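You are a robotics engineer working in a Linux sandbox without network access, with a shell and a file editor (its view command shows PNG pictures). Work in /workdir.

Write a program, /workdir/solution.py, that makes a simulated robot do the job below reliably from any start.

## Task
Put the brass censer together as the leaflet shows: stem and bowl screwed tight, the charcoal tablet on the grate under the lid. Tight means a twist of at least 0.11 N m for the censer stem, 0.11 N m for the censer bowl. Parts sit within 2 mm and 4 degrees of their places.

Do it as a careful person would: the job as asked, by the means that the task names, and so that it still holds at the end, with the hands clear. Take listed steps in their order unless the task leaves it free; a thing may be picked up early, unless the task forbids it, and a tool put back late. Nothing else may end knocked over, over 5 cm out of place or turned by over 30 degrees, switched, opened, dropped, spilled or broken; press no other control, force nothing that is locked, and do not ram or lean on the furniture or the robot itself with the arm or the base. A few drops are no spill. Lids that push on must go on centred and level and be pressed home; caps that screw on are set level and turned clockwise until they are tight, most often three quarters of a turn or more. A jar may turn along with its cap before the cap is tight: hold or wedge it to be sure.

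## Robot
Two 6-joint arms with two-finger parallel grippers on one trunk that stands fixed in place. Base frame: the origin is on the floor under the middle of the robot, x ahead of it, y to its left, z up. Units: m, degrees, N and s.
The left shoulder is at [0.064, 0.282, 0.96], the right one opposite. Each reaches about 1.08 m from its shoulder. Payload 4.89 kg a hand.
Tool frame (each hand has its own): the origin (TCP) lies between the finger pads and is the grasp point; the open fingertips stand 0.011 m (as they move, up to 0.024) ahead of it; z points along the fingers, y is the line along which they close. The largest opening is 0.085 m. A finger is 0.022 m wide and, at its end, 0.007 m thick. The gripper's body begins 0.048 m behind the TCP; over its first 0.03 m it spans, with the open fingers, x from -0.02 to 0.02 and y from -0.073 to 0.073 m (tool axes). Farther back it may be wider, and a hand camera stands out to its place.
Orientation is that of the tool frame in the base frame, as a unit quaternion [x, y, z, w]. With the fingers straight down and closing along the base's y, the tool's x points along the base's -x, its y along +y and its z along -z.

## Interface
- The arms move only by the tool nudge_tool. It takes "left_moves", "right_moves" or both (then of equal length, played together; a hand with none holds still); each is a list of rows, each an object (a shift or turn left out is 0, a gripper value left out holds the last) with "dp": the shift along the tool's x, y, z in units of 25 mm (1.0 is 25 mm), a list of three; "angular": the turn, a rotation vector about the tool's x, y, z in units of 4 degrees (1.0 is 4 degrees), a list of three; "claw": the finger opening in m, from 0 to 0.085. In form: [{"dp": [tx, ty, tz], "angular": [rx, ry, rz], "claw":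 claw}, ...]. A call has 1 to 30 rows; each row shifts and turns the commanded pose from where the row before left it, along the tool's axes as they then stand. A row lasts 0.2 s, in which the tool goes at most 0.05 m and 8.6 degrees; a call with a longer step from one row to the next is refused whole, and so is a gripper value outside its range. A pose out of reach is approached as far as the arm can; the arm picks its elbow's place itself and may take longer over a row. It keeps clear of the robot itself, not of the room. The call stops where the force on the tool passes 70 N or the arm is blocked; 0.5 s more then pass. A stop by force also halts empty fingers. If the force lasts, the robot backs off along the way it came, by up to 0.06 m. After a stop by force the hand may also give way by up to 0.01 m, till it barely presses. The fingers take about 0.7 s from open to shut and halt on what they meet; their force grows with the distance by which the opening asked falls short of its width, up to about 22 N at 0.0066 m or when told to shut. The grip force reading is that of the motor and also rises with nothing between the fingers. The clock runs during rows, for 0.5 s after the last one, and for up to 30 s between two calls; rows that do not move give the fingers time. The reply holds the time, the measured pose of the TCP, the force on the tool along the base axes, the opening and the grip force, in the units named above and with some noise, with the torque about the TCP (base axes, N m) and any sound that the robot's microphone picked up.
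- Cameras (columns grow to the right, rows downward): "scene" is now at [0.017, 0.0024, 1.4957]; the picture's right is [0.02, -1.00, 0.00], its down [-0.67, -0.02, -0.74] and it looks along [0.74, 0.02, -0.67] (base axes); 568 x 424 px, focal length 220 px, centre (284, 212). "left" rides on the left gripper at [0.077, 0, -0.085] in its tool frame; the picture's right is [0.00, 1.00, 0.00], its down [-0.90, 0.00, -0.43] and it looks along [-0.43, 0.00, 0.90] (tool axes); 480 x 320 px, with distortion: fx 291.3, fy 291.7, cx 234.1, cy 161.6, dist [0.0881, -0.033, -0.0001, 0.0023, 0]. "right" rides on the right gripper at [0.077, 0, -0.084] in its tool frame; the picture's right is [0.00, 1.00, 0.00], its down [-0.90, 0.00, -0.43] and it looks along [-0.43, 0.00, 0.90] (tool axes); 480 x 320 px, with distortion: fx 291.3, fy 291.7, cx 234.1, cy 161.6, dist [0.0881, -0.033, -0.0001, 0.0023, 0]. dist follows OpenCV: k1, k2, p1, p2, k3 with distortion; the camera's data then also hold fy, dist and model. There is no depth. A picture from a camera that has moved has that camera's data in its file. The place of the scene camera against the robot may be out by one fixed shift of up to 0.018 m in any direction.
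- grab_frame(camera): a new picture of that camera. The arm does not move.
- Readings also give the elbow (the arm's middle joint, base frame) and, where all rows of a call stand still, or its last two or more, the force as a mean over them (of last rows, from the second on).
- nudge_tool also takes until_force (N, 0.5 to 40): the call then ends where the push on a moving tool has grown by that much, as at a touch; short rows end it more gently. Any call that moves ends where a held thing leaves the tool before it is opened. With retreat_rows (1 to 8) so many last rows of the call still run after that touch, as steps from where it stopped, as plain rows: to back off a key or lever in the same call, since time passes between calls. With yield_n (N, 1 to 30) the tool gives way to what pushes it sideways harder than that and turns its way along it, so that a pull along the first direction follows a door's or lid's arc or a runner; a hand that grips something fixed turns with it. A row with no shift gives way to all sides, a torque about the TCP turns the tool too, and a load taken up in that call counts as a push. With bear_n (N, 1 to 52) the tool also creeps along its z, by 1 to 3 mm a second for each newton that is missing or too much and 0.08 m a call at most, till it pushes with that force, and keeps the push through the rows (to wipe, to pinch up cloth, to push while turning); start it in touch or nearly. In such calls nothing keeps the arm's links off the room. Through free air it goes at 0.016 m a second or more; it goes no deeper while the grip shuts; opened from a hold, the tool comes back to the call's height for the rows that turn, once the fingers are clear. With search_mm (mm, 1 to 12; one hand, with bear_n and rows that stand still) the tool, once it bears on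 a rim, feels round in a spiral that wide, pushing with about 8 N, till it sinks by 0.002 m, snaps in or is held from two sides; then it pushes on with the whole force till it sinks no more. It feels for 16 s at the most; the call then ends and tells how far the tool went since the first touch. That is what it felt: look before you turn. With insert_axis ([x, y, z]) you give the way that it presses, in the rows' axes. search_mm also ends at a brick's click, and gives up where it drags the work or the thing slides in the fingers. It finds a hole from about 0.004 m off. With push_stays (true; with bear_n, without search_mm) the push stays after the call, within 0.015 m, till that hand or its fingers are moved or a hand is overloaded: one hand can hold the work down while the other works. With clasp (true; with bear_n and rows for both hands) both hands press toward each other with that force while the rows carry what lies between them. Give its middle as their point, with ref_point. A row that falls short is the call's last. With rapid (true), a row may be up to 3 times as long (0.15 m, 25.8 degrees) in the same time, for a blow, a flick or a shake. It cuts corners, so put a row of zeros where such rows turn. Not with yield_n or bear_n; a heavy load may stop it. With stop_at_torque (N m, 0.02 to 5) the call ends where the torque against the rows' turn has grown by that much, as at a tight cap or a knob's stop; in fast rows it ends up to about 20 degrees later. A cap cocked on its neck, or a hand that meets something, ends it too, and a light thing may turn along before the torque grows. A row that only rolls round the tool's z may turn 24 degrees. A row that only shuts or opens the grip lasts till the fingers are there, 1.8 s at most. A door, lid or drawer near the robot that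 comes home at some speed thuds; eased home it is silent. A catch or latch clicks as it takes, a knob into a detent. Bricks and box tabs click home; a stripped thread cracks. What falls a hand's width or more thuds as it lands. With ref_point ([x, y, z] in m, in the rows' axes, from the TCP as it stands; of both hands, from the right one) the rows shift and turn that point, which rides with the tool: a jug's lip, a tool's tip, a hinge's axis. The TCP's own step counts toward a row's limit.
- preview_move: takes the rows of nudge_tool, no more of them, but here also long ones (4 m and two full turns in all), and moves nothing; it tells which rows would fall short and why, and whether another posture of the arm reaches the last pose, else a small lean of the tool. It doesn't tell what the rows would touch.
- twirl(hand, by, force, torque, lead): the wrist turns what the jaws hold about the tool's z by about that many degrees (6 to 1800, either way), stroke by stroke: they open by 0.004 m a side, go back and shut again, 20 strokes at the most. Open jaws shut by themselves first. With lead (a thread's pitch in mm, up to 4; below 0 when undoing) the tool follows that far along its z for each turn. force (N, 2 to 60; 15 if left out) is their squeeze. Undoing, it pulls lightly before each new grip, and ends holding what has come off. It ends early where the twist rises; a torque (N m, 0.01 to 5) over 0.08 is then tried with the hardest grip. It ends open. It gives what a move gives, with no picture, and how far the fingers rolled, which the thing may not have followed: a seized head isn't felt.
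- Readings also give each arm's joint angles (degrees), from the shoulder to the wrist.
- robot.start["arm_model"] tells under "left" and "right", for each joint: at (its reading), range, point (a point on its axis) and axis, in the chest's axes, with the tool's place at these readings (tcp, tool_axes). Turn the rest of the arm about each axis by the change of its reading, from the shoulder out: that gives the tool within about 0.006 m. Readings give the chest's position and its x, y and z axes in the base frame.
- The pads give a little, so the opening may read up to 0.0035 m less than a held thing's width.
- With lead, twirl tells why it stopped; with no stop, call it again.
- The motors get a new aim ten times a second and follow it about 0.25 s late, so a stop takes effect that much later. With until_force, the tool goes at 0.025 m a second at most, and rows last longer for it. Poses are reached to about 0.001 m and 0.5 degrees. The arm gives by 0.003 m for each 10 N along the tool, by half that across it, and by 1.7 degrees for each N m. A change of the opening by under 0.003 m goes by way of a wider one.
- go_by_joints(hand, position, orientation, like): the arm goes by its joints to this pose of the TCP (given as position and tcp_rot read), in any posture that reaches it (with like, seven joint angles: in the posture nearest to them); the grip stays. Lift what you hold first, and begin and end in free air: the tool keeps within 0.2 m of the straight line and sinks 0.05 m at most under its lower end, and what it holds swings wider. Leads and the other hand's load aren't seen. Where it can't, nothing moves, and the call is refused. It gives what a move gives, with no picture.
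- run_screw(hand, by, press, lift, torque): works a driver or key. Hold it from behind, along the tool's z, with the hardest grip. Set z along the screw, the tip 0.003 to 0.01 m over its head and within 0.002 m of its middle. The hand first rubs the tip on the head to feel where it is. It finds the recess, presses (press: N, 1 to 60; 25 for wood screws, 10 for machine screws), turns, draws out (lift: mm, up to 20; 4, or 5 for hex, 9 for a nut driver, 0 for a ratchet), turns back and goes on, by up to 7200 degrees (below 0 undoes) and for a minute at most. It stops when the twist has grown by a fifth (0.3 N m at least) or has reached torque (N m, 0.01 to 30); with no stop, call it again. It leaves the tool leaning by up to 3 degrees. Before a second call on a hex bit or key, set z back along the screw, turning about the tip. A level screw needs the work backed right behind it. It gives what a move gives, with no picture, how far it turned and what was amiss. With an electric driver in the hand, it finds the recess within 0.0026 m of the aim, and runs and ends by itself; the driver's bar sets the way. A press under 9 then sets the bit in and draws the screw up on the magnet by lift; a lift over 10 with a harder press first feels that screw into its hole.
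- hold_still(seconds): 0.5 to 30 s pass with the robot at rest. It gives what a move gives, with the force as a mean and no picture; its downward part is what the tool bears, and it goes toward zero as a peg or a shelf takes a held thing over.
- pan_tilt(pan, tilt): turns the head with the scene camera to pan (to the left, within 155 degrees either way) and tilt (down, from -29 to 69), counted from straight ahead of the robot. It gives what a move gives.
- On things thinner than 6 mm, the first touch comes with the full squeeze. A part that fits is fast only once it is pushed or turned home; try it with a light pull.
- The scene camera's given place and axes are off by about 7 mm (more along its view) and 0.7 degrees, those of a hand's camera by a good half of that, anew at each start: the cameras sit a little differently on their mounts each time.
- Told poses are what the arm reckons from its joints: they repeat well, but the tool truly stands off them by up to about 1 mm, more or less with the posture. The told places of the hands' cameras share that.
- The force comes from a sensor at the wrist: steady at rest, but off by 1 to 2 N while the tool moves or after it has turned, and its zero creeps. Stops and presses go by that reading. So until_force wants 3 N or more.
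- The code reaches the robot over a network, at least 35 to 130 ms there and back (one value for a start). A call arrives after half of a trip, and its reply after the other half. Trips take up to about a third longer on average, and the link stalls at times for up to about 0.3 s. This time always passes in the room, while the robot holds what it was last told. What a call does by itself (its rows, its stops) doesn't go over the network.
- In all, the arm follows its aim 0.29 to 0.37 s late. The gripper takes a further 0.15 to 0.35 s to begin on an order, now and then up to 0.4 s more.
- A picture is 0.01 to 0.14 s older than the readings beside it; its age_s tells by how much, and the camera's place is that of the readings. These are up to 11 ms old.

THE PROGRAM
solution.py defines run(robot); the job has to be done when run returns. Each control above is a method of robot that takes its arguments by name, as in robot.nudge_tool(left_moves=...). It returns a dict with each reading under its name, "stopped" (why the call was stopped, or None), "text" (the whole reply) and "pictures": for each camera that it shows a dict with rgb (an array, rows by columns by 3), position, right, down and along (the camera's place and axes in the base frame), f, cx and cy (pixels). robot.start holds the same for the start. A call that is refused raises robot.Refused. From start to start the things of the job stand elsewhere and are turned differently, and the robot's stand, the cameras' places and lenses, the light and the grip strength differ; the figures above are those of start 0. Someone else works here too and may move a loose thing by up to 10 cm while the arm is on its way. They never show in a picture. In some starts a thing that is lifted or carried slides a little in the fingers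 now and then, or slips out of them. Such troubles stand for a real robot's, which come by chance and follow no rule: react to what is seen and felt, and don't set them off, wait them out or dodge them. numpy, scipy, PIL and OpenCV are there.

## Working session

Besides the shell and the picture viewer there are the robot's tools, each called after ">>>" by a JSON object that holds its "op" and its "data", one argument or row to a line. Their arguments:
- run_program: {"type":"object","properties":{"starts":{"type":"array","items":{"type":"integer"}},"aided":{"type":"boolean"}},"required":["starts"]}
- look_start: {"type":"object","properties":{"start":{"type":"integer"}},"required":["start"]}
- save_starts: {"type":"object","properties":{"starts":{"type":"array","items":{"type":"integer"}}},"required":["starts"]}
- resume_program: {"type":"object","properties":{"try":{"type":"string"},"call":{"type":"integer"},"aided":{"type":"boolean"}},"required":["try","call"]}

Start 0 reads:
clock: 0.0
left_position: [0.7111, 0.3047, 0.9924]
left_tcp_rot: [0.001, 1.0, 0.0, 0.001]
left_wrist_force: [0.0, 0.0, 0.0]
left_wrist_torque: [0.0, 0.0, 0.0]
left_opening: 0.0852
left_grasp_force: 0.0
left_joint angles: [-1.7, 23.9, 0.0, 83.1, 107.1, 90.0, -1.8]
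left_elbow: [0.2322, 0.4181, 1.3491]
right_position: [0.4989, -0.2562, 1.0736]
right_tcp_rot: [0.001, 1.0, 0.001, 0.0]
right_wrist_force: [0.0, 0.0, 0.0]
right_wrist_torque: [0.0, 0.0, 0.0]
right_opening: 0.0852
right_grasp_force: 0.1
right_joint angles: [3.8, -5.0, 0.0, 105.0, 100.0, 89.9, 3.9]
right_elbow: [0.022, -0.4159, 1.3829]
chest position: [0.0001, -0.0001, 0.9601]
chest axes: [[1.0, -0.0002, 0.0], [0.0002, 1.0, 0.0], [0.0, 0.0, 1.0]]
head pan, tilt: [1.3, 42.1]
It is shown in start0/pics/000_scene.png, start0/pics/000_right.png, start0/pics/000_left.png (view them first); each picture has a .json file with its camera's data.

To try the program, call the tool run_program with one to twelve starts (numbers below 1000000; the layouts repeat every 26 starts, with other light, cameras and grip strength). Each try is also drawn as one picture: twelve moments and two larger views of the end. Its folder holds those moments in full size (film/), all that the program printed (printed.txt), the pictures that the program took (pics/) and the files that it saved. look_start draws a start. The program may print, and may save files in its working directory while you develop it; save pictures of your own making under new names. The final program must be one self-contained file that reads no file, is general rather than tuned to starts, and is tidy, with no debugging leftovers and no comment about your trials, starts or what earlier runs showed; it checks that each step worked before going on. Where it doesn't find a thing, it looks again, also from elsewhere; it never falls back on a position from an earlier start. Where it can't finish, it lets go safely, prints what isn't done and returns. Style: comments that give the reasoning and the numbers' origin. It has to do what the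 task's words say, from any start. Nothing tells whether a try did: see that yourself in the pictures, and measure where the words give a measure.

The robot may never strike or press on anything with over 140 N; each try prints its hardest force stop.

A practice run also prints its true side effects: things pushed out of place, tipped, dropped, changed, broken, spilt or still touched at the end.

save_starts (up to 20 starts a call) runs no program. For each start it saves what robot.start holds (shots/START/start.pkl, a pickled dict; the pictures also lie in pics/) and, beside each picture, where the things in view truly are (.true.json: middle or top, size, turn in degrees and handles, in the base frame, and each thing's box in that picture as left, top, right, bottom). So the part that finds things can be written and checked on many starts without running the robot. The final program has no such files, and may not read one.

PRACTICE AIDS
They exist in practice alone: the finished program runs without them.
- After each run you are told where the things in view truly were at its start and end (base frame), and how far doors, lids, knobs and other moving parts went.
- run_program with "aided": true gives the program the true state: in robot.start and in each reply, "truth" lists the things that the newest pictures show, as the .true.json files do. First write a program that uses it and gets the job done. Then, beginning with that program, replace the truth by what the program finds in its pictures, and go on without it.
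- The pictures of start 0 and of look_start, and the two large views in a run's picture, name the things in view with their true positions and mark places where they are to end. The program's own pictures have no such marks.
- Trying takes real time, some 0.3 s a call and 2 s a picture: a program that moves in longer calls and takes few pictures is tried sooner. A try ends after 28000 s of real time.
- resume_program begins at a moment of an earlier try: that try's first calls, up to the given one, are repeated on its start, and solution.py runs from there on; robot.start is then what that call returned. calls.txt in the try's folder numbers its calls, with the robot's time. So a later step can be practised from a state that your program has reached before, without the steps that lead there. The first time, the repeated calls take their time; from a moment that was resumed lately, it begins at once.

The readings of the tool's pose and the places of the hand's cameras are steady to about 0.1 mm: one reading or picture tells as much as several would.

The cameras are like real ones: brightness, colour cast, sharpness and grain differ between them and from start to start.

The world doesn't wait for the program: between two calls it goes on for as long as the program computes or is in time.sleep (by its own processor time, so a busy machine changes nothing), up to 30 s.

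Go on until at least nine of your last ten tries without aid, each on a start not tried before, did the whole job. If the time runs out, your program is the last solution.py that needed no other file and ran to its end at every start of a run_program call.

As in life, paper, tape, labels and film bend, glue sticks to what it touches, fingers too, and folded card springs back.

```bash
cd /workdir; ls -laR . | head -50; cat start0/pics/*.json; nproc; free -g
```

```text
.:
total 16
drwxr-xr-x  4 agent agent 4096 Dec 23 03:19 .
drwxr-xr-x 22 root  root  4096 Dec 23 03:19 ..
drwxr-xr-x  2 agent agent 4096 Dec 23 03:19 pics
drwxr-xr-x  3 agent agent 4096 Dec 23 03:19 start0

./pics:
total 8
drwxr-xr-x 2 agent agent 4096 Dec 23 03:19 .
drwxr-xr-x 4 agent agent 4096 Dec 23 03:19 ..

./start0:
total 12
drwxr-xr-x 3 agent agent 4096 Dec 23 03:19 .
drwxr-xr-x 4 agent agent 4096 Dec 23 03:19 ..
drwxr-xr-x 2 agent agent 4096 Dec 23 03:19 pics

./start0/pics:
total 696
drwxr-xr-x 2 agent agent   4096 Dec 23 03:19 .
drwxr-xr-x 3 agent agent   4096 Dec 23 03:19 ..
-rw-r--r-- 1 agent agent    275 Jan  1  1970 000_left.json
-rw-r--r-- 1 agent agent 159940 Jan  1  1970 000_left.png
-rw-r--r-- 1 agent agent    274 Jan  1  1970 000_right.json
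-rw-r--r-- 1 agent agent 174671 Jan  1  1970 000_right.png
-rw-r--r-- 1 agent agent    195 Jan  1  1970 000_scene.json
-rw-r--r-- 1 agent agent 351159 Jan  1  1970 000_scene.png
{"position": [0.6346, 0.3052, 1.0788], "right": [0.0016, 1.0, -0.0007], "down": [0.9019, -0.0011, 0.4319], "along": [0.4319, -0.0013, -0.9019], "f": 291.3, "cx": 234.1, "cy": 161.6, "fy": 291.7, "dist": [0.0881, -0.033, -0.0001, 0.0023, 0], "model": "radial", "age_s": 0.031}{"position": [0.4216, -0.2567, 1.1583], "right": [0.0007, 1.0, 0.0008], "down": [0.9027, -0.0009, 0.4302], "along": [0.4302, 0.0005, -0.9027], "f": 291.3, "cx": 234.1, "cy": 161.6, "fy": 291.7, "dist": [0.0881, -0.033, -0.0001, 0.0023, 0], "model": "radial", "age_s": 0.044}{"position": [0.017, 0.0024, 1.4957], "right": [0.0233, -0.9997, 0.0], "down": [-0.6698, -0.0156, -0.7424], "along": [0.7422, 0.0173, -0.67], "f": 220.1, "cx": 284.0, "cy": 212.0, "age_s": 0.029}2
               total        used        free      shared  buff/cache   available
Mem:               3           0           3           0           0           3
Swap:              0           0           0
```

View /workdir/start0/pics/000_scene.png

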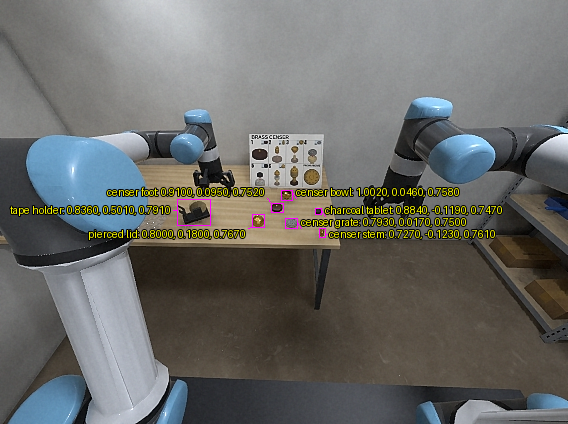

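View /workdir/start0/pics/000_right.png

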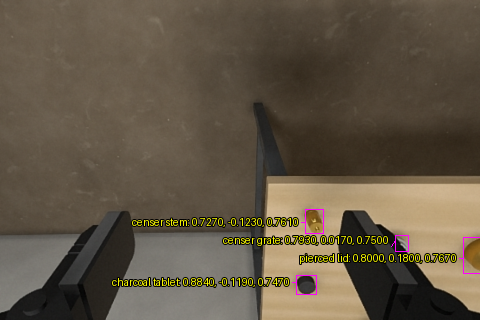

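View /workdir/start0/pics/000_left.png

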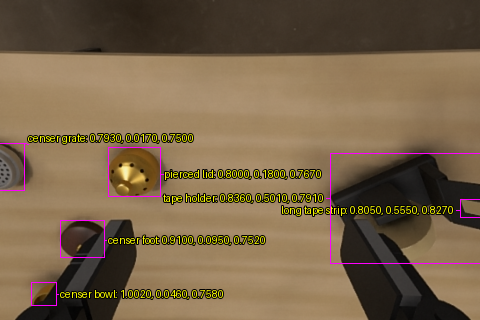

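>>> {"op": "save_starts", "data": {
  "starts": [0,1,2,3,4,5,6,7,8,9,10,11,12]
}}

```text
shots/0: start.pkl, pics/000_scene.true.json, pics/000_right.true.json, pics/000_left.true.json
shots/1: start.pkl, pics/000_scene.true.json, pics/000_right.true.json, pics/000_left.true.json
shots/2: start.pkl, pics/000_scene.true.json, pics/000_right.true.json, pics/000_left.true.json
shots/3: start.pkl, pics/000_scene.true.json, pics/000_right.true.json, pics/000_left.true.json
shots/4: start.pkl, pics/000_scene.true.json, pics/000_right.true.json, pics/000_left.true.json
shots/5: start.pkl, pics/000_scene.true.json, pics/000_right.true.json, pics/000_left.true.json
shots/6: start.pkl, pics/000_scene.true.json, pics/000_right.true.json, pics/000_left.true.json
shots/7: start.pkl, pics/000_scene.true.json, pics/000_right.true.json, pics/000_left.true.json
shots/8: start.pkl, pics/000_scene.true.json, pics/000_right.true.json, pics/000_left.true.json
shots/9: start.pkl, pics/000_scene.true.json, pics/000_right.true.json, pics/000_left.true.json
shots/10: start.pkl, pics/000_scene.true.json, pics/000_right.true.json, pics/000_left.true.json
shots/11: start.pkl, pics/000_scene.true.json, pics/000_right.true.json, pics/000_left.true.json
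shots/12: start.pkl, pics/000_scene.true.json, pics/000_right.true.json, pics/000_left.true.json
```

>>> {"op": "look_start", "data": {
  "start": 1
}}

```text
clock: 0.0
left_position: [0.644, 0.3441, 1.0359]
left_tcp_rot: [0.0, 1.0, 0.0, 0.0]
left_wrist_force: [0.0, 0.0, 0.0]
left_wrist_torque: [0.0, 0.0, 0.0]
left_opening: 0.0853
left_grasp_force: 0.1
left_joint angles: [-5.8, 12.7, 0.0, 91.6, 104.3, 90.0, -5.8]
left_elbow: [0.1541, 0.4221, 1.3752]
right_position: [0.54, -0.1495, 0.9951]
right_tcp_rot: [0.0, 1.0, 0.0, 0.0]
right_wrist_force: [0.0, 0.0, 0.0]
right_wrist_torque: [0.0, 0.0, 0.0]
right_opening: 0.0853
right_grasp_force: 0.0
right_joint angles: [15.4, 9.4, 0.0, 101.8, 111.2, 90.0, 15.4]
right_elbow: [0.125, -0.3948, 1.3791]
chest position: [0.0, -0.0, 0.96]
chest axes: [[1.0, -0.0002, 0.0], [0.0002, 1.0, 0.0], [0.0, 0.0, 1.0]]
head pan, tilt: [7.0, 35.6]
pictures: runs/002_start1/pics/000_scene.png, runs/002_start1/pics/000_right.png, runs/002_start1/pics/000_left.png
```

>>> {"op": "save_starts", "data": {
  "starts": [13,14,15,16,17,18,19,20,21,22,23,24,25]
}}

```text
shots/13: start.pkl, pics/000_scene.true.json, pics/000_right.true.json, pics/000_left.true.json
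shots/14: start.pkl, pics/000_scene.true.json, pics/000_right.true.json, pics/000_left.true.json
shots/15: start.pkl, pics/000_scene.true.json, pics/000_right.true.json, pics/000_left.true.json
shots/16: start.pkl, pics/000_scene.true.json, pics/000_right.true.json, pics/000_left.true.json
shots/17: start.pkl, pics/000_scene.true.json, pics/000_right.true.json, pics/000_left.true.json
shots/18: start.pkl, pics/000_scene.true.json, pics/000_right.true.json, pics/000_left.true.json
shots/19: start.pkl, pics/000_scene.true.json, pics/000_right.true.json, pics/000_left.true.json
shots/20: start.pkl, pics/000_scene.true.json, pics/000_right.true.json, pics/000_left.true.json
shots/21: start.pkl, pics/000_scene.true.json, pics/000_right.true.json, pics/000_left.true.json
shots/22: start.pkl, pics/000_scene.true.json, pics/000_right.true.json, pics/000_left.true.json
shots/23: start.pkl, pics/000_scene.true.json, pics/000_right.true.json, pics/000_left.true.json
shots/24: start.pkl, pics/000_scene.true.json, pics/000_right.true.json, pics/000_left.true.json
shots/25: start.pkl, pics/000_scene.true.json, pics/000_right.true.json, pics/000_left.true.json
```

```bash
cd /workdir; cat shots/0/pics/000_scene.true.json; echo; ls shots/0/pics; python3 -c "
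import pickle
d=pickle.load(open('shots/0/start.pkl','rb'))
for k,v in d.items():
    if k!='pictures': print(k,v)
print({k:(v if k!='rgb' else v.shape) for k,v in d['pictures']['left'].items()})
"; python3 -V; pip list 2>/dev/null
```

```text
{"time_s": 0.0, "things": [{"name": "censer foot", "centre": [0.91, 0.095, 0.752], "size": [0.06, 0.06, 0.025], "yaw": 167.0, "tilt": 0, "foot_top_z": [0.74, 0.765], "box": [271, 203, 283, 212]}, {"name": "censer grate", "centre": [0.793, 0.017, 0.75], "size": [0.058, 0.058, 0.02], "yaw": 28.0, "tilt": 0, "foot_top_z": [0.74, 0.76], "box": [285, 218, 297, 228]}, {"name": "charcoal tablet", "centre": [0.884, -0.119, 0.747], "size": [0.033, 0.033, 0.015], "yaw": 178.0, "tilt": 0, "foot_top_z": [0.74, 0.755], "box": [315, 208, 321, 214]}, {"name": "pierced lid", "centre": [0.8, 0.18, 0.767], "size": [0.059, 0.059, 0.055], "yaw": -53.0, "tilt": 0, "foot_top_z": [0.74, 0.795], "box": [252, 214, 264, 227]}, {"name": "censer stem", "centre": [0.727, -0.123, 0.761], "size": [0.024, 0.024, 0.042], "yaw": 67.0, "tilt": 0, "foot_top_z": [0.74, 0.782], "box": [319, 228, 325, 237]}, {"name": "censer bowl", "centre": [1.002, 0.046, 0.758], "size": [0.059, 0.059, 0.036], "yaw": -97.0, "tilt": 0, "foot_top_z": [0.74, 0.776], "box": [281, 190, 292, 200]}, {"name": "long tape strip", "centre": [0.805, 0.555, 0.827], "corners": [[0.819, 0.549, 0.809], [0.806, 0.571, 0.845], [0.79, 0.562, 0.845], [0.803, 0.54, 0.809]], "top_z": 0.845, "own_corners": [[0.806, 0.571, 0.845], [0.79, 0.562, 0.845], [0.803, 0.54, 0.809], [0.819, 0.549, 0.809]], "lies_open": 0.69}, {"name": "tape holder", "centre": [0.836, 0.501, 0.791], "size": [0.065, 0.127, 0.102], "yaw": -150.0, "tilt": 0, "foot_top_z": [0.74, 0.842], "box": [177, 199, 210, 225]}]}
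000_left.json
000_left.png
000_left.true.json
000_right.json
000_right.png
000_right.true.json
000_scene.json
000_scene.png
000_scene.true.json
stopped None
text clock: 0.0
left_position: [0.7111, 0.3047, 0.9924]
left_tcp_rot: [0.001, 1.0, 0.0, 0.001]
left_wrist_force: [0.0, 0.0, 0.0]
left_wrist_torque: [0.0, 0.0, 0.0]
left_opening: 0.0852
left_grasp_force: 0.0
left_joint angles: [-1.7, 23.9, 0.0, 83.1, 107.1, 90.0, -1.8]
left_elbow: [0.2322, 0.4181, 1.3491]
right_position: [0.4989, -0.2562, 1.0736]
right_tcp_rot: [0.001, 1.0, 0.001, 0.0]
right_wrist_force: [0.0, 0.0, 0.0]
right_wrist_torque: [0.0, 0.0, 0.0]
right_opening: 0.0852
right_grasp_force: 0.1
right_joint angles: [3.8, -5.0, 0.0, 105.0, 100.0, 89.9, 3.9]
right_elbow: [0.022, -0.4159, 1.3829]
chest position: [0.0001, -0.0001, 0.9601]
chest axes: [[1.0, -0.0002, 0.0], [0.0002, 1.0, 0.0], [0.0, 0.0, 1.0]]
head pan, tilt: [1.3, 42.1]
clock 0.0
left_position [0.7111, 0.3047, 0.9924]
left_tcp_rot [0.001, 1.0, 0.0, 0.001]
left_wrist_force [0.0, 0.0, 0.0]
left_wrist_torque [0.0, 0.0, 0.0]
left_opening 0.0852
left_grasp_force 0.0
left_joint angles [-1.7, 23.9, 0.0, 83.1, 107.1, 90.0, -1.8]
left_elbow [0.2322, 0.4181, 1.3491]
right_position [0.4989, -0.2562, 1.0736]
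right_tcp_rot [0.001, 1.0, 0.001, 0.0]
right_wrist_force [0.0, 0.0, 0.0]
right_wrist_torque [0.0, 0.0, 0.0]
right_opening 0.0852
right_grasp_force 0.1
right_joint angles [3.8, -5.0, 0.0, 105.0, 100.0, 89.9, 3.9]
right_elbow [0.022, -0.4159, 1.3829]
chest position [0.0001, -0.0001, 0.9601]
chest axes [[1.0, -0.0002, 0.0], [0.0002, 1.0, 0.0], [0.0, 0.0, 1.0]]
head pan, tilt [1.3, 42.1]
arm_model {'left': {'at': [-1.67, 23.89, 0.0, 83.07, 107.07, 89.96, -1.79], 'range': [[-170.0, 170.0], [-95.0, 112.0], [0.0, 0.0], [2.0, 164.0], [-66.0, 273.0], [-170.0, 170.0], [-175.0, 175.0]], 'point': [[0.06, 0.42, 0.0], [0.064, 0.2821, 0.0], [0.064, 0.2821, 0.0], [0.2323, 0.418, 0.3886], [0.6071, 0.429, 0.2742], [0.6108, 0.302, 0.2742], [0.7109, 0.3049, 0.1744]], 'axis': [[0.0, 0.0, -1.0], [-0.0292, 0.9996, 0.0], [0.0, 0.0, 0.0], [-0.0292, 0.9996, 0.0], [0.0292, -0.9996, 0.0], [0.9996, 0.0292, 0.0018], [-0.0019, 0.0006, 1.0]], 'slides': [False, False, False, False, False, False, False], 'tcp': [0.7112, 0.3048, 0.0324], 'tool_axes': [[-1.0, 0.0021, -0.0019], [0.0021, 1.0, -0.0006], [0.0019, -0.0006, -1.0]]}, 'right': {'at': [3.85, -5.02, 0.0, 104.96, 99.96, 89.94, 3.91], 'range': [[-170.0, 170.0], [-95.0, 112.0], [0.0, 0.0], [2.0, 164.0], [-66.0, 273.0], [-170.0, 170.0], [-175.0, 175.0]], 'point': [[0.06, -0.42, 0.0], [0.0507, -0.2823, 0.0], [0.0507, -0.2823, 0.0], [0.0224, -0.4155, 0.4234], [0.4077, -0.3896, 0.3558], [0.3991, -0.2629, 0.3558], [0.4989, -0.2561, 0.2558]], 'axis': [[0.0, 0.0, 1.0], [-0.0671, 0.9977, 0.0], [0.0, 0.0, 0.0], [-0.0671, 0.9977, 0.0], [0.0671, -0.9977, 0.0], [-0.9977, -0.0671, -0.0004], [0.0003, 0.0012, -1.0]], 'slides': [False, False, False, False, False, False, False], 'tcp': [0.499, -0.2559, 0.1137], 'tool_axes': [[-1.0, 0.0011, -0.0003], [0.0011, 1.0, 0.0012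], [0.0003, 0.0012, -1.0]]}}
{'position': array([0.6346, 0.3052, 1.0788]), 'right': array([ 1.6e-03,  1.0e+00, -7.0e-04]), 'down': array([ 0.9019, -0.0011,  0.4319]), 'along': array([ 0.4319, -0.0013, -0.9019]), 'f': 291.3, 'cx': 234.1, 'cy': 161.6, 'fy': 291.7, 'dist': array([ 0.0881, -0.033 , -0.0001,  0.0023,  0.    ]), 'model': 'radial', 'age_s': 0.031, 'rgb': (320, 480, 3)}
Python 3.13.15
```

```bash
cd /workdir; python3 -c "
import json,pickle,numpy,scipy,cv2
print(numpy.__version__,scipy.__version__,cv2.__version__)
for s in range(26):
    T={}
    for c in ['scene','left','right']:
        for t in json.load(open(f'shots/{s}/pics/000_{c}.true.json'))['things']: T.setdefault(t['name'],t)
    d=pickle.load(open(f'shots/{s}/start.pkl','rb'))
    print('==',s,d['left_position'],d['right_position'],d['head pan, tilt'],d['chest position'], d['pictures']['scene']['f'], d['pictures']['left']['f'])
    for n in sorted(T):
        t=T[n]; print('   ',n,t['centre'],t.get('size'),t.get('yaw'),t.get('tilt'),t.get('foot_top_z'))
"; which gcc g++ cc; python3 -c "import matplotlib; import torch"; python3 -c "help('modules')" 2>/dev/null | tail -70
```

```text
2.3.5 1.16.1 4.12.0
== 0 [0.7111, 0.3047, 0.9924] [0.4989, -0.2562, 1.0736] [1.3, 42.1] [0.0001, -0.0001, 0.9601] 220.1 291.3
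    censer bowl [1.002, 0.046, 0.758] [0.059, 0.059, 0.036] -97.0 0 [0.74, 0.776]
    censer foot [0.91, 0.095, 0.752] [0.06, 0.06, 0.025] 167.0 0 [0.74, 0.765]
    censer grate [0.793, 0.017, 0.75] [0.058, 0.058, 0.02] 28.0 0 [0.74, 0.76]
    censer stem [0.727, -0.123, 0.761] [0.024, 0.024, 0.042] 67.0 0 [0.74, 0.782]
    charcoal tablet [0.884, -0.119, 0.747] [0.033, 0.033, 0.015] 178.0 0 [0.74, 0.755]
    long tape strip [0.805, 0.555, 0.827] None None None None
    pierced lid [0.8, 0.18, 0.767] [0.059, 0.059, 0.055] -53.0 0 [0.74, 0.795]
    tape holder [0.836, 0.501, 0.791] [0.065, 0.127, 0.102] -150.0 0 [0.74, 0.842]
== 1 [0.644, 0.3441, 1.0359] [0.54, -0.1495, 0.9951] [7.0, 35.6] [0.0, -0.0, 0.96] 236.1 291.3
    censer bowl [0.871, 0.032, 0.758] [0.059, 0.059, 0.036] -120.0 0 [0.74, 0.776]
    censer foot [0.806, 0.158, 0.752] [0.06, 0.06, 0.025] -50.0 0 [0.74, 0.765]
    censer grate [0.773, 0.015, 0.75] [0.058, 0.058, 0.02] -82.0 0 [0.74, 0.76]
    censer stem [0.817, 0.245, 0.761] [0.024, 0.024, 0.042] -61.0 0 [0.74, 0.782]
    charcoal tablet [0.959, 0.036, 0.747] [0.033, 0.033, 0.015] 53.0 0 [0.74, 0.755]
    pierced lid [0.852, -0.138, 0.767] [0.059, 0.059, 0.055] -26.0 0 [0.74, 0.795]
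    tape holder [0.886, 0.501, 0.791] [0.065, 0.127, 0.102] -150.0 0 [0.74, 0.842]
== 2 [0.6411, 0.3808, 1.023] [0.6647, -0.2763, 1.0343] [7.6, 42.9] [0.0, 0.0001, 0.9601] 290.6 291.3
    censer bowl [0.917, 0.241, 0.758] [0.059, 0.059, 0.036] 84.0 0 [0.74, 0.776]
    censer foot [0.794, -0.045, 0.752] [0.06, 0.06, 0.025] -99.0 0 [0.74, 0.765]
    censer grate [0.993, -0.019, 0.75] [0.058, 0.058, 0.02] 24.0 0 [0.74, 0.76]
    censer stem [0.755, 0.135, 0.761] [0.024, 0.024, 0.042] 163.0 0 [0.74, 0.782]
    charcoal tablet [0.864, 0.083, 0.747] [0.033, 0.033, 0.015] 33.0 0 [0.74, 0.755]
    long tape strip [0.805, 0.605, 0.827] None None None None
    pierced lid [1.043, 0.151, 0.767] [0.059, 0.059, 0.055] 90.0 0 [0.74, 0.795]
    tape holder [0.836, 0.551, 0.791] [0.065, 0.127, 0.102] -150.0 0 [0.74, 0.842]
== 3 [0.6523, 0.2512, 1.0432] [0.7162, -0.3516, 1.0046] [9.6, 42.6] [0.0001, 0.0, 0.96] 235.0 291.3
    censer bowl [0.786, 0.297, 0.758] [0.059, 0.059, 0.036] -141.0 0 [0.74, 0.776]
    censer foot [0.89, -0.12, 0.752] [0.06, 0.06, 0.025] 4.0 0 [0.74, 0.765]
    censer grate [0.798, -0.044, 0.75] [0.058, 0.058, 0.02] 66.0 0 [0.74, 0.76]
    censer stem [0.961, 0.306, 0.761] [0.024, 0.024, 0.042] -29.0 0 [0.74, 0.782]
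    charcoal tablet [1.05, -0.067, 0.747] [0.033, 0.033, 0.015] 76.0 0 [0.74, 0.755]
    long tape strip [0.805, 0.555, 0.827] None None None None
    pierced lid [0.745, 0.106, 0.767] [0.059, 0.059, 0.055] 175.0 0 [0.74, 0.795]
    tape holder [0.836, 0.501, 0.791] [0.065, 0.127, 0.102] -150.0 0 [0.74, 0.842]
== 4 [0.6326, 0.297, 1.0792] [0.625, -0.2985, 1.055] [2.1, 44.5] [-0.0, -0.0001, 0.9601] 261.6 291.3
    censer bowl [0.693, 0.088, 0.758] [0.059, 0.059, 0.036] -116.0 0 [0.74, 0.776]
    censer foot [0.79, 0.104, 0.752] [0.06, 0.06, 0.025] 28.0 0 [0.74, 0.765]
    censer grate [0.714, -0.007, 0.75] [0.058, 0.058, 0.02] 145.0 0 [0.74, 0.76]
    censer stem [0.777, -0.186, 0.761] [0.024, 0.024, 0.042] -37.0 0 [0.74, 0.782]
    charcoal tablet [0.713, -0.128, 0.747] [0.033, 0.033, 0.015] 116.0 0 [0.74, 0.755]
    long tape strip [0.755, 0.505, 0.827] None None None None
    pierced lid [0.816, -0.09, 0.767] [0.059, 0.059, 0.055] -158.0 0 [0.74, 0.795]
    tape holder [0.786, 0.451, 0.791] [0.065, 0.127, 0.102] -150.0 0 [0.74, 0.842]
== 5 [0.7015, 0.3912, 1.0205] [0.5405, -0.1483, 1.0601] [6.9, 40.7] [-0.0001, -0.0, 0.9602] 261.8 291.3
    censer bowl [0.949, -0.051, 0.758] [0.059, 0.059, 0.036] 153.0 0 [0.74, 0.776]
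    censer foot [0.854, 0.084, 0.752] [0.06, 0.06, 0.025] -18.0 0 [0.74, 0.765]
    censer grate [0.98, 0.074, 0.75] [0.058, 0.058, 0.02] -118.0 0 [0.74, 0.76]
    censer stem [0.865, 0.007, 0.761] [0.024, 0.024, 0.042] 102.0 0 [0.74, 0.782]
    charcoal tablet [0.87, 0.188, 0.747] [0.033, 0.033, 0.015] 103.0 0 [0.74, 0.755]
    long tape strip [0.805, 0.605, 0.827] None None None None
    pierced lid [0.94, 0.25, 0.767] [0.059, 0.059, 0.055] -102.0 0 [0.74, 0.795]
    tape holder [0.836, 0.551, 0.791] [0.065, 0.127, 0.102] -150.0 0 [0.74, 0.842]
== 6 [0.5592, 0.3394, 0.9833] [0.6264, -0.2209, 1.0611] [5.3, 43.4] [-0.0, 0.0, 0.9599] 281.9 291.3
    censer bowl [0.763, 0.279, 0.758] [0.059, 0.059, 0.036] 5.0 0 [0.74, 0.776]
    censer foot [0.881, 0.101, 0.752] [0.06, 0.06, 0.025] 25.0 0 [0.74, 0.765]
    censer grate [0.708, 0.134, 0.75] [0.058, 0.058, 0.02] 87.0 0 [0.74, 0.76]
    censer stem [0.803, 0.068, 0.761] [0.024, 0.024, 0.042] 177.0 0 [0.74, 0.782]
    charcoal tablet [0.918, 0.18, 0.747] [0.033, 0.033, 0.015] -98.0 0 [0.74, 0.755]
    long tape strip [0.755, 0.655, 0.827] None None None None
    pierced lid [0.7, -0.041, 0.767] [0.059, 0.059, 0.055] -161.0 0 [0.74, 0.795]
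    tape holder [0.786, 0.601, 0.791] [0.065, 0.127, 0.102] -150.0 0 [0.74, 0.842]
== 7 [0.6223, 0.3989, 0.9919] [0.5851, -0.2344, 0.9984] [4.5, 42.5] [-0.0, -0.0001, 0.9599] 211.9 291.3
    cellophane sheet [0.8, 0.7, 0.74] None None None None
    censer bowl [1.028, -0.14, 0.758] [0.059, 0.059, 0.036] -174.0 0 [0.74, 0.776]
    censer foot [0.795, 0.232, 0.752] [0.06, 0.06, 0.025] -162.0 0 [0.74, 0.765]
    censer grate [0.956, 0.007, 0.75] [0.058, 0.058, 0.02] -107.0 0 [0.74, 0.76]
    censer stem [0.776, -0.005, 0.761] [0.024, 0.024, 0.042] -130.0 0 [0.74, 0.782]
    charcoal tablet [0.86, -0.18, 0.747] [0.033, 0.033, 0.015] 85.0 0 [0.74, 0.755]
    long tape strip [0.805, 0.505, 0.827] None None None None
    pierced lid [0.848, -0.078, 0.767] [0.059, 0.059, 0.055] 156.0 0 [0.74, 0.795]
    tape holder [0.836, 0.451, 0.791] [0.065, 0.127, 0.102] -150.0 0 [0.74, 0.842]
== 8 [0.5441, 0.1353, 1.0287] [0.5139, -0.2242, 1.0664] [-0.2, 43.5] [-0.0001, 0.0002, 0.96] 249.1 291.3
    censer bowl [0.91, 0.203, 0.758] [0.059, 0.059, 0.036] 176.0 0 [0.74, 0.776]
    censer foot [0.818, 0.081, 0.752] [0.06, 0.06, 0.025] 65.0 0 [0.74, 0.765]
    censer grate [0.703, 0.041, 0.75] [0.058, 0.058, 0.02] -137.0 0 [0.74, 0.76]
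    censer stem [0.704, -0.221, 0.761] [0.024, 0.024, 0.042] 73.0 0 [0.74, 0.782]
    charcoal tablet [0.851, -0.205, 0.747] [0.033, 0.033, 0.015] -146.0 0 [0.74, 0.755]
    long tape strip [0.755, 0.455, 0.827] None None None None
    pierced lid [0.893, -0.124, 0.767] [0.059, 0.059, 0.055] -135.0 0 [0.74, 0.795]
    tape holder [0.786, 0.401, 0.791] [0.065, 0.127, 0.102] -150.0 0 [0.74, 0.842]
== 9 [0.5227, 0.2029, 1.0644] [0.5294, -0.1853, 1.0671] [5.0, 36.1] [0.0001, -0.0, 0.96] 248.8 291.3
    censer bowl [0.798, 0.198, 0.758] [0.059, 0.059, 0.036] 179.0 0 [0.74, 0.776]
    censer foot [0.745, -0.016, 0.752] [0.06, 0.06, 0.025] -97.0 0 [0.74, 0.765]
    censer grate [0.748, -0.106, 0.75] [0.058, 0.058, 0.02] -124.0 0 [0.74, 0.76]
    censer stem [0.726, 0.089, 0.761] [0.024, 0.024, 0.042] -131.0 0 [0.74, 0.782]
    charcoal tablet [0.956, -0.146, 0.747] [0.033, 0.033, 0.015] 156.0 0 [0.74, 0.755]
    pierced lid [0.889, 0.073, 0.767] [0.059, 0.059, 0.055] -69.0 0 [0.74, 0.795]
== 10 [0.5852, 0.333, 0.9994] [0.6483, -0.0744, 0.9946] [6.1, 43.2] [-0.0, 0.0, 0.9599] 293.9 291.3
    censer bowl [0.968, 0.077, 0.758] [0.059, 0.059, 0.036] 87.0 0 [0.74, 0.776]
    censer foot [0.705, 0.08, 0.752] [0.06, 0.06, 0.025] 66.0 0 [0.74, 0.765]
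    censer grate [0.809, 0.11, 0.75] [0.058, 0.058, 0.02] -102.0 0 [0.74, 0.76]
    censer stem [0.927, 0.243, 0.761] [0.024, 0.024, 0.042] -30.0 0 [0.74, 0.782]
    charcoal tablet [0.842, 0.204, 0.747] [0.033, 0.033, 0.015] -123.0 0 [0.74, 0.755]
    long tape strip [0.755, 0.605, 0.827] None None None None
    pierced lid [0.858, -0.002, 0.767] [0.059, 0.059, 0.055] -123.0 0 [0.74, 0.795]
    tape holder [0.786, 0.551, 0.791] [0.065, 0.127, 0.102] -150.0 0 [0.74, 0.842]
== 11 [0.534, 0.1727, 1.0745] [0.6971, -0.3169, 1.039] [0.3, 44.5] [-0.0, -0.0001, 0.9601] 265.0 291.3
    censer bowl [0.776, 0.096, 0.758] [0.059, 0.059, 0.036] -157.0 0 [0.74, 0.776]
    censer foot [0.703, -0.005, 0.752] [0.06, 0.06, 0.025] -84.0 0 [0.74, 0.765]
    censer grate [0.744, -0.131, 0.75] [0.058, 0.058, 0.02] -96.0 0 [0.74, 0.76]
    censer stem [0.821, -0.053, 0.761] [0.024, 0.024, 0.042] 151.0 0 [0.74, 0.782]
    charcoal tablet [0.692, -0.214, 0.747] [0.033, 0.033, 0.015] 98.0 0 [0.74, 0.755]
    long tape strip [0.755, 0.455, 0.827] None None None None
    pierced lid [0.901, -0.026, 0.767] [0.059, 0.059, 0.055] 98.0 0 [0.74, 0.795]
== 12 [0.5529, 0.4378, 1.0336] [0.5566, -0.0636, 1.0682] [7.0, 40.8] [0.0, -0.0, 0.96] 246.6 291.3
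    censer bowl [0.89, 0.055, 0.758] [0.059, 0.059, 0.036] 161.0 0 [0.74, 0.776]
    censer foot [0.702, 0.266, 0.752] [0.06, 0.06, 0.025] 142.0 0 [0.74, 0.765]
    censer grate [0.782, 0.049, 0.75] [0.058, 0.058, 0.02] -1.0 0 [0.74, 0.76]
    censer stem [0.806, 0.145, 0.761] [0.024, 0.024, 0.042] 50.0 0 [0.74, 0.782]
    charcoal tablet [0.9, 0.155, 0.747] [0.033, 0.033, 0.015] -89.0 0 [0.74, 0.755]
    pierced lid [0.695, -0.028, 0.767] [0.059, 0.059, 0.055] 41.0 0 [0.74, 0.795]
    tape holder [0.786, 0.551, 0.791] [0.065, 0.127, 0.102] -150.0 0 [0.74, 0.842]
== 13 [0.6443, 0.0563, 0.9809] [0.5614, -0.4228, 0.9975] [-10.7, 42.8] [0.0, -0.0001, 0.9603] 289.6 291.3
    censer bowl [0.701, -0.067, 0.758] [0.059, 0.059, 0.036] -162.0 0 [0.74, 0.776]
    censer foot [0.885, -0.183, 0.752] [0.06, 0.06, 0.025] -2.0 0 [0.74, 0.765]
    censer grate [0.827, -0.068, 0.75] [0.058, 0.058, 0.02] -62.0 0 [0.74, 0.76]
    censer stem [0.709, -0.202, 0.761] [0.024, 0.024, 0.042] -158.0 0 [0.74, 0.782]
    charcoal tablet [0.806, -0.248, 0.747] [0.033, 0.033, 0.015] 13.0 0 [0.74, 0.755]
    long tape strip [0.754, 0.456, 0.827] None None None None
    pierced lid [0.931, -0.042, 0.767] [0.059, 0.059, 0.055] 76.0 0 [0.74, 0.795]
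    tape holder [0.786, 0.401, 0.791] [0.065, 0.127, 0.102] -150.0 0 [0.74, 0.842]
== 14 [0.6682, 0.2749, 0.9822] [0.6492, -0.3365, 1.0658] [1.4, 45.6] [-0.0001, -0.0001, 0.9601] 259.8 291.3
    censer bowl [0.643, -0.027, 0.758] [0.059, 0.059, 0.036] 51.0 0 [0.74, 0.776]
    censer foot [0.766, -0.037, 0.752] [0.06, 0.06, 0.025] 35.0 0 [0.74, 0.765]
    censer grate [0.805, 0.168, 0.75] [0.058, 0.058, 0.02] -168.0 0 [0.74, 0.76]
    censer stem [0.895, -0.102, 0.761] [0.024, 0.024, 0.042] -37.0 0 [0.74, 0.782]
    charcoal tablet [0.623, -0.129, 0.747] [0.033, 0.033, 0.015] 7.0 0 [0.74, 0.755]
    long tape strip [0.705, 0.505, 0.827] None None None None
    pierced lid [0.778, -0.192, 0.767] [0.059, 0.059, 0.055] -97.0 0 [0.74, 0.795]
    tape holder [0.736, 0.451, 0.791] [0.065, 0.127, 0.102] -150.0 0 [0.74, 0.842]
== 15 [0.6245, 0.4901, 1.0424] [0.5564, -0.0646, 1.0335] [1.7, 42.6] [0.0001, 0.0, 0.9602] 290.9 291.3
    cellophane sheet [0.8, 0.75, 0.74] None None None None
    censer bowl [0.77, 0.194, 0.758] [0.059, 0.059, 0.036] 77.0 0 [0.74, 0.776]
    censer foot [0.942, 0.323, 0.752] [0.06, 0.06, 0.025] 161.0 0 [0.74, 0.765]
    censer grate [0.767, -0.131, 0.75] [0.058, 0.058, 0.02] 48.0 0 [0.74, 0.76]
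    censer stem [0.772, 0.072, 0.761] [0.024, 0.024, 0.042] 174.0 0 [0.74, 0.782]
    charcoal tablet [0.895, 0.075, 0.747] [0.033, 0.033, 0.015] -81.0 0 [0.74, 0.755]
    long tape strip [0.805, 0.555, 0.827] None None None None
    pierced lid [0.887, 0.175, 0.767] [0.059, 0.059, 0.055] -156.0 0 [0.74, 0.795]
    tape holder [0.836, 0.501, 0.791] [0.065, 0.127, 0.102] -150.0 0 [0.74, 0.842]
== 16 [0.5737, 0.1638, 1.0842] [0.6247, -0.3648, 1.0572] [-6.9, 50.6] [0.0001, 0.0, 0.96] 241.1 291.3
    censer bowl [0.875, 0.078, 0.758] [0.059, 0.059, 0.036] 67.0 0 [0.74, 0.776]
    censer foot [0.804, -0.091, 0.752] [0.06, 0.06, 0.025] -90.0 0 [0.74, 0.765]
    censer grate [0.933, -0.165, 0.75] [0.058, 0.058, 0.02] -73.0 0 [0.74, 0.76]
    censer stem [0.963, -0.015, 0.761] [0.024, 0.024, 0.042] -19.0 0 [0.74, 0.782]
    charcoal tablet [0.775, 0.011, 0.747] [0.033, 0.033, 0.015] 22.0 0 [0.74, 0.755]
    pierced lid [0.734, 0.124, 0.767] [0.059, 0.059, 0.055] -39.0 0 [0.74, 0.795]
== 17 [0.6455, 0.3281, 1.0761] [0.522, -0.2037, 1.0279] [-3.3, 46.8] [-0.0001, 0.0001, 0.9599] 232.0 291.3
    censer bowl [0.746, 0.038, 0.758] [0.059, 0.059, 0.036] 4.0 0 [0.74, 0.776]
    censer foot [0.704, -0.098, 0.752] [0.06, 0.06, 0.025] -164.0 0 [0.74, 0.765]
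    censer grate [0.829, 0.142, 0.75] [0.058, 0.058, 0.02] -126.0 0 [0.74, 0.76]
    censer stem [0.63, 0.106, 0.761] [0.024, 0.024, 0.042] 134.0 0 [0.74, 0.782]
    charcoal tablet [0.732, 0.113, 0.747] [0.033, 0.033, 0.015] 57.0 0 [0.74, 0.755]
    long tape strip [0.705, 0.555, 0.827] None None None None
    pierced lid [0.833, -0.026, 0.767] [0.059, 0.059, 0.055] 27.0 0 [0.74, 0.795]
    tape holder [0.736, 0.501, 0.791] [0.065, 0.127, 0.102] -150.0 0 [0.74, 0.842]
== 18 [0.489, 0.4451, 1.0865] [0.5901, -0.1276, 1.0594] [-7.5, 33.9] [-0.0, 0.0001, 0.96] 220.1 291.3
    censer bowl [0.823, 0.048, 0.758] [0.059, 0.059, 0.036] -151.0 0 [0.74, 0.776]
    censer foot [0.885, 0.246, 0.752] [0.06, 0.06, 0.025] -40.0 0 [0.74, 0.765]
    censer grate [0.732, -0.005, 0.75] [0.058, 0.058, 0.02] 78.0 0 [0.74, 0.76]
    censer stem [0.712, 0.225, 0.761] [0.024, 0.024, 0.042] 0.0 0 [0.74, 0.782]
    charcoal tablet [0.798, 0.206, 0.747] [0.033, 0.033, 0.015] 37.0 0 [0.74, 0.755]
    long tape strip [0.805, 0.605, 0.827] None None None None
    pierced lid [0.968, 0.024, 0.767] [0.059, 0.059, 0.055] 178.0 0 [0.74, 0.795]
== 19 [0.5999, 0.2084, 1.0036] [0.5369, -0.161, 1.0351] [12.0, 37.2] [0.0, 0.0, 0.9601] 295.2 291.3
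    censer bowl [0.862, 0.311, 0.758] [0.059, 0.059, 0.036] 151.0 0 [0.74, 0.776]
    censer foot [0.85, 0.037, 0.752] [0.06, 0.06, 0.025] -175.0 0 [0.74, 0.765]
    censer grate [0.886, 0.179, 0.75] [0.058, 0.058, 0.02] 8.0 0 [0.74, 0.76]
    censer stem [0.686, -0.029, 0.761] [0.024, 0.024, 0.042] -78.0 0 [0.74, 0.782]
    charcoal tablet [0.695, 0.032, 0.747] [0.033, 0.033, 0.015] 11.0 0 [0.74, 0.755]
    long tape strip [0.705, 0.605, 0.827] None None None None
    pierced lid [0.913, -0.076, 0.767] [0.059, 0.059, 0.055] -120.0 0 [0.74, 0.795]
    tape holder [0.736, 0.551, 0.791] [0.065, 0.127, 0.102] -150.0 0 [0.74, 0.842]
== 20 [0.486, 0.2792, 1.0723] [0.5856, -0.2894, 1.0149] [8.9, 46.6] [0.0, 0.0, 0.96] 281.5 291.3
    censer bowl [0.829, -0.057, 0.758] [0.059, 0.059, 0.036] 156.0 0 [0.74, 0.776]
    censer foot [0.738, -0.065, 0.752] [0.06, 0.06, 0.025] 100.0 0 [0.74, 0.765]
    censer grate [0.847, 0.123, 0.75] [0.058, 0.058, 0.02] 96.0 0 [0.74, 0.76]
    censer stem [0.781, 0.123, 0.761] [0.024, 0.024, 0.042] -63.0 0 [0.74, 0.782]
    charcoal tablet [0.924, 0.133, 0.747] [0.033, 0.033, 0.015] 172.0 0 [0.74, 0.755]
    long tape strip [0.705, 0.555, 0.827] None None None None
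    pierced lid [0.633, -0.02, 0.767] [0.059, 0.059, 0.055] -3.0 0 [0.74, 0.795]
    tape holder [0.736, 0.501, 0.791] [0.065, 0.127, 0.102] -150.0 0 [0.74, 0.842]
== 21 [0.5835, 0.4179, 1.0337] [0.5284, -0.187, 1.0458] [-1.0, 43.3] [-0.0002, -0.0001, 0.96] 213.9 291.3
    censer bowl [0.926, 0.15, 0.758] [0.059, 0.059, 0.036] 68.0 0 [0.74, 0.776]
    censer foot [0.817, 0.133, 0.752] [0.06, 0.06, 0.025] -105.0 0 [0.74, 0.765]
    censer grate [0.751, -0.041, 0.75] [0.058, 0.058, 0.02] 161.0 0 [0.74, 0.76]
    censer stem [0.955, 0.059, 0.761] [0.024, 0.024, 0.042] 14.0 0 [0.74, 0.782]
    charcoal tablet [0.857, 0.229, 0.747] [0.033, 0.033, 0.015] -146.0 0 [0.74, 0.755]
    pierced lid [0.88, -0.028, 0.767] [0.059, 0.059, 0.055] -167.0 0 [0.74, 0.795]
    tape holder [0.836, 0.551, 0.791] [0.065, 0.127, 0.102] -150.0 0 [0.74, 0.842]
== 22 [0.5385, 0.2939, 1.0624] [0.5359, -0.1651, 0.9816] [7.4, 41.8] [-0.0001, -0.0001, 0.96] 239.9 291.3
    censer bowl [0.954, 0.03, 0.758] [0.059, 0.059, 0.036] 86.0 0 [0.74, 0.776]
    censer foot [0.797, 0.16, 0.752] [0.06, 0.06, 0.025] -24.0 0 [0.74, 0.765]
    censer grate [0.863, 0.004, 0.75] [0.058, 0.058, 0.02] -62.0 0 [0.74, 0.76]
    censer stem [0.759, 0.02, 0.761] [0.024, 0.024, 0.042] -27.0 0 [0.74, 0.782]
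    charcoal tablet [0.909, 0.3, 0.747] [0.033, 0.033, 0.015] -67.0 0 [0.74, 0.755]
    pierced lid [0.894, 0.164, 0.767] [0.059, 0.059, 0.055] -122.0 0 [0.74, 0.795]
== 23 [0.6725, 0.3942, 1.0253] [0.5986, -0.1674, 1.0063] [9.7, 43.5] [-0.0001, 0.0001, 0.96] 286.0 291.3
    censer bowl [0.88, 0.39, 0.758] [0.059, 0.059, 0.036] 165.0 0 [0.74, 0.776]
    censer foot [0.802, 0.109, 0.752] [0.06, 0.06, 0.025] -98.0 0 [0.74, 0.765]
    censer grate [0.904, 0.264, 0.75] [0.058, 0.058, 0.02] 3.0 0 [0.74, 0.76]
    censer stem [0.901, 0.052, 0.761] [0.024, 0.024, 0.042] 155.0 0 [0.74, 0.782]
    charcoal tablet [0.68, 0.186, 0.747] [0.033, 0.033, 0.015] 158.0 0 [0.74, 0.755]
    long tape strip [0.755, 0.655, 0.827] None None None None
    pierced lid [0.726, 0.01, 0.767] [0.059, 0.059, 0.055] 121.0 0 [0.74, 0.795]
    tape holder [0.786, 0.601, 0.791] [0.065, 0.127, 0.102] -150.0 0 [0.74, 0.842]
== 24 [0.6226, 0.4013, 1.0865] [0.6846, -0.1983, 0.9805] [18.2, 35.5] [-0.0001, -0.0001, 0.96] 270.0 291.3
    censer bowl [0.69, 0.261, 0.758] [0.059, 0.059, 0.036] 12.0 0 [0.74, 0.776]
    censer foot [0.832, -0.072, 0.752] [0.06, 0.06, 0.025] 56.0 0 [0.74, 0.765]
    censer grate [0.771, 0.066, 0.75] [0.058, 0.058, 0.02] -63.0 0 [0.74, 0.76]
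    censer stem [0.842, 0.312, 0.761] [0.024, 0.024, 0.042] 139.0 0 [0.74, 0.782]
    charcoal tablet [0.879, 0.1, 0.747] [0.033, 0.033, 0.015] -40.0 0 [0.74, 0.755]
    long tape strip [0.755, 0.605, 0.827] None None None None
    pierced lid [0.937, -0.043, 0.767] [0.059, 0.059, 0.055] -60.0 0 [0.74, 0.795]
    tape holder [0.786, 0.551, 0.791] [0.065, 0.127, 0.102] -150.0 0 [0.74, 0.842]
== 25 [0.5364, 0.1627, 1.025] [0.6752, -0.3479, 0.9972] [-9.5, 44.3] [-0.0001, -0.0001, 0.96] 255.8 291.3
    censer bowl [0.925, -0.051, 0.758] [0.059, 0.059, 0.036] 13.0 0 [0.74, 0.776]
    censer foot [0.685, -0.022, 0.752] [0.06, 0.06, 0.025] 58.0 0 [0.74, 0.765]
    censer grate [0.705, -0.126, 0.75] [0.058, 0.058, 0.02] 4.0 0 [0.74, 0.76]
    censer stem [0.808, -0.031, 0.761] [0.024, 0.024, 0.042] 3.0 0 [0.74, 0.782]
    charcoal tablet [0.831, -0.159, 0.747] [0.033, 0.033, 0.015] 0.0 0 [0.74, 0.755]
    long tape strip [0.755, 0.455, 0.827] None None None None
    pierced lid [0.951, -0.174, 0.767] [0.059, 0.059, 0.055] -135.0 0 [0.74, 0.795]
    tape holder [0.786, 0.401, 0.791] [0.065, 0.127, 0.102] -150.0 0 [0.74, 0.842]
_blake2             _testclinic_limited gettext             shlex
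_bz2                _testexternalinspection glfw                shutil
_codecs             _testimportmultiple glob                signal
_codecs_cn          _testinternalcapi   graphlib            site
_codecs_hk          _testlimitedcapi    grp                 smtplib
_codecs_iso2022     _testmultiphase     gzip                socket
_codecs_jp          _testsinglephase    hashlib             socketserver
_codecs_kr          _thread             heapq               sqlite3
_codecs_tw          _threading_local    hmac                sre_compile
_collections        _tokenize           html                sre_constants
_collections_abc    _tracemalloc        http                sre_parse
_colorize           _typing             idlelib             ssl
_compat_pickle      _uuid               imaplib             stat
_compression        _warnings           importlib           statistics
_contextvars        _weakref            importlib_resources string
_csv                _weakrefset         inspect             stringprep
_ctypes             _xxtestfuzz         io                  struct
_ctypes_test        _zoneinfo           ipaddress           subprocess
_curses             abc                 itertools           symtable
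_curses_panel       absl                json                sys
_datetime           antigravity         keyword             sysconfig
_dbm                argparse            linecache           syslog
_decimal            array               locale              tabnanny
_elementtree        ast                 logging             tarfile
_functools          asyncio             lzma                tempfile
_gdbm               atexit              mailbox             termios
_hashlib            base64              marshal             test
_heapq              bdb                 math                textwrap
_imp                binascii            mimetypes           this
_interpchannels     bisect              mmap                threading
_interpqueues       builtins            modulefinder        time
_interpreters       bz2                 mujoco              timeit
_io                 cProfile            multiprocessing     tkinter
_ios_support        calendar            netrc               token
_json               cmath               ntpath              tokenize
_locale             cmd                 nturl2path          tomllib
_lsprof             code                numbers             trace
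_lzma               codecs              numpy               traceback
_markupbase         codeop              opcode              tracemalloc
_md5                collections         operator            tty
_multibytecodec     colorsys            optparse            turtle
_multiprocessing    compileall          os                  turtledemo
_opcode             concurrent          pathlib             types
_opcode_metadata    configparser        pdb                 typing
_operator           contextlib          pickle              typing_extensions
_osx_support        contextvars         pickletools         unicodedata
_pickle             copy                pkgutil             unittest
_posixshmem         copyreg             platform            urllib
_posixsubprocess    csv                 plistlib            uuid
_py_abc             ctypes              poplib              venv
_pydatetime         curses              posix               warnings
_pydecimal          cv2                 posixpath           wave
_pyio               dataclasses         pprint              weakref
_pylong             datetime            profile             webbrowser
_pyrepl             dbm                 pstats              wsgiref
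_queue              decimal             pty                 xml
_random             difflib             pwd                 xmlrpc
_sha1               dis                 py_compile          xxlimited
_sha2               doctest             pyclbr              xxlimited_35
_sha3               email               pydoc               xxsubtype
_signal             encodings           pydoc_data          zipapp
_sitebuiltins       ensurepip           pyexpat             zipfile
_socket             enum                queue               zipimport
_sqlite3            errno               quopri              zipp
_sre                etils               random              zlib
_ssl                faulthandler        re                  zoneinfo

Enter any module name to get more help.  Or, type "modules spam" to search
for modules whose name or summary contain the string "spam".
which: no gcc in (/usr/local/sbin:/usr/local/bin:/usr/sbin:/usr/bin:/sbin:/bin)
which: no g++ in (/usr/local/sbin:/usr/local/bin:/usr/sbin:/usr/bin:/sbin:/bin)
which: no cc in (/usr/local/sbin:/usr/local/bin:/usr/sbin:/usr/bin:/sbin:/bin)
Traceback (most recent call last):
  File "<string>", line 1, in <module>
    import matplotlib; import torch
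    ^^^^^^^^^^^^^^^^^
ModuleNotFoundError: No module named 'matplotlib'
```

```bash
mkdir -p /workdir/dev; cd /workdir; cat > dev/base0.py <<'EOF'
import numpy as np, cv2, pickle, json, time
from scipy.spatial.transform import Rotation as Rot

def unit(v):
    v=np.asarray(v,float); return v/np.linalg.norm(v)

def tool_R(heading, tilt):
    """tool leaning so that fingers point along `heading` (deg) by `tilt` from straight down; camera on the near side"""
    R0=np.diag([-1.,1.,-1.])
    return Rot.from_euler('z',heading,degrees=True).as_matrix()@Rot.from_euler('y',-tilt,degrees=True).as_matrix()@R0

class Bot:
    def __init__(s,robot):
        s.r=robot; s.last=robot.start
    def pose(s,h):
        return np.array(s.last[h+'_position']), Rot.from_quat(s.last[h+'_tcp_rot']).as_matrix()
    def rows(s,p0,R0,p1,R1,step=0.04,ang=8.0,claw=None,n=None):
        rv=Rot.from_matrix(R0.T@R1).as_rotvec()
        if n is None: n=int(max(1,np.ceil(np.linalg.norm(p1-p0)/step),np.ceil(np.degrees(np.linalg.norm(rv))/ang)))
        out=[];R=R0
        for i in range(n):
            row={'dp':list(map(float,R.T@(p1-p0)/n/0.025)),'angular':list(map(float,np.degrees(rv)/n/4))}
            if claw is not None: row['claw']=claw
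            out.append(row); R=R@Rot.from_rotvec(rv/n).as_matrix()
        return out
    def move(s,h,p,R=None,step=0.04,ang=8.0,claw=None,**kw):
        p0,R0=s.pose(h)
        if R is None: R=R0
        rows=s.rows(p0,R0,np.asarray(p,float),R,step,ang,claw)
        for i in range(0,len(rows),30):
            s.last=s.r.nudge_tool(**{h+'_moves':rows[i:i+30]},**kw)
            if s.last['stopped']: print('STOP',s.last['stopped']); break
        return s.last
    def claw(s,h,w):
        s.last=s.r.nudge_tool(**{h+'_moves':[{'claw':w}]}); return s.last
    def pic(s,c):
        r=s.r.grab_frame(camera=c); return r
EOF
cat > dev/e1.py <<'EOF'
def run(robot):
    b=Bot(robot)
    print(robot.start.keys())
    print(robot.start.get('truth'))
    r=b.move('left',[0.8,0.05,0.98],tool_R(0,50))
    print(r['text'], r.keys(), list(r['pictures']))
    r=b.pic('left'); print(r['text'], r.keys())
    r=b.move('left',[0.92,0.05,0.90],tool_R(0,58))
    print(r['text'])
    b.pic('left')
    r=b.move('left',[0.98,0.13,0.89],tool_R(0,58)); b.pic('left')
    r=b.move('left',[0.98,-0.02,0.89],tool_R(-10,58)); b.pic('left')
    print(r['text'])
    b.pic('scene')
EOF
cat dev/base0.py dev/e1.py > solution.py
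python3 -c "
import numpy as np,json
c=json.load(open('start0/pics/000_scene.json'))
for u,v in [(251,187),(323,187),(340,245),(336,168),(120,246),(100,168)]:
    d=np.array(c['along'])+np.array(c['right'])*(u-284)/c['f']+np.array(c['down'])*(v-212)/c['f']
    p=np.array(c['position']); print(p+d*(0.74-p[2])/d[2])
"
```

```text
[1.0683234  0.22040867 0.74      ]
[ 1.07815811 -0.20155505  0.74      ]
[ 0.64347372 -0.22914572  0.74      ]
[ 1.29430845 -0.31021289  0.74      ]
[0.6154208  0.73411977 0.74      ]
[1.25811166 1.24283173 0.74      ]
```

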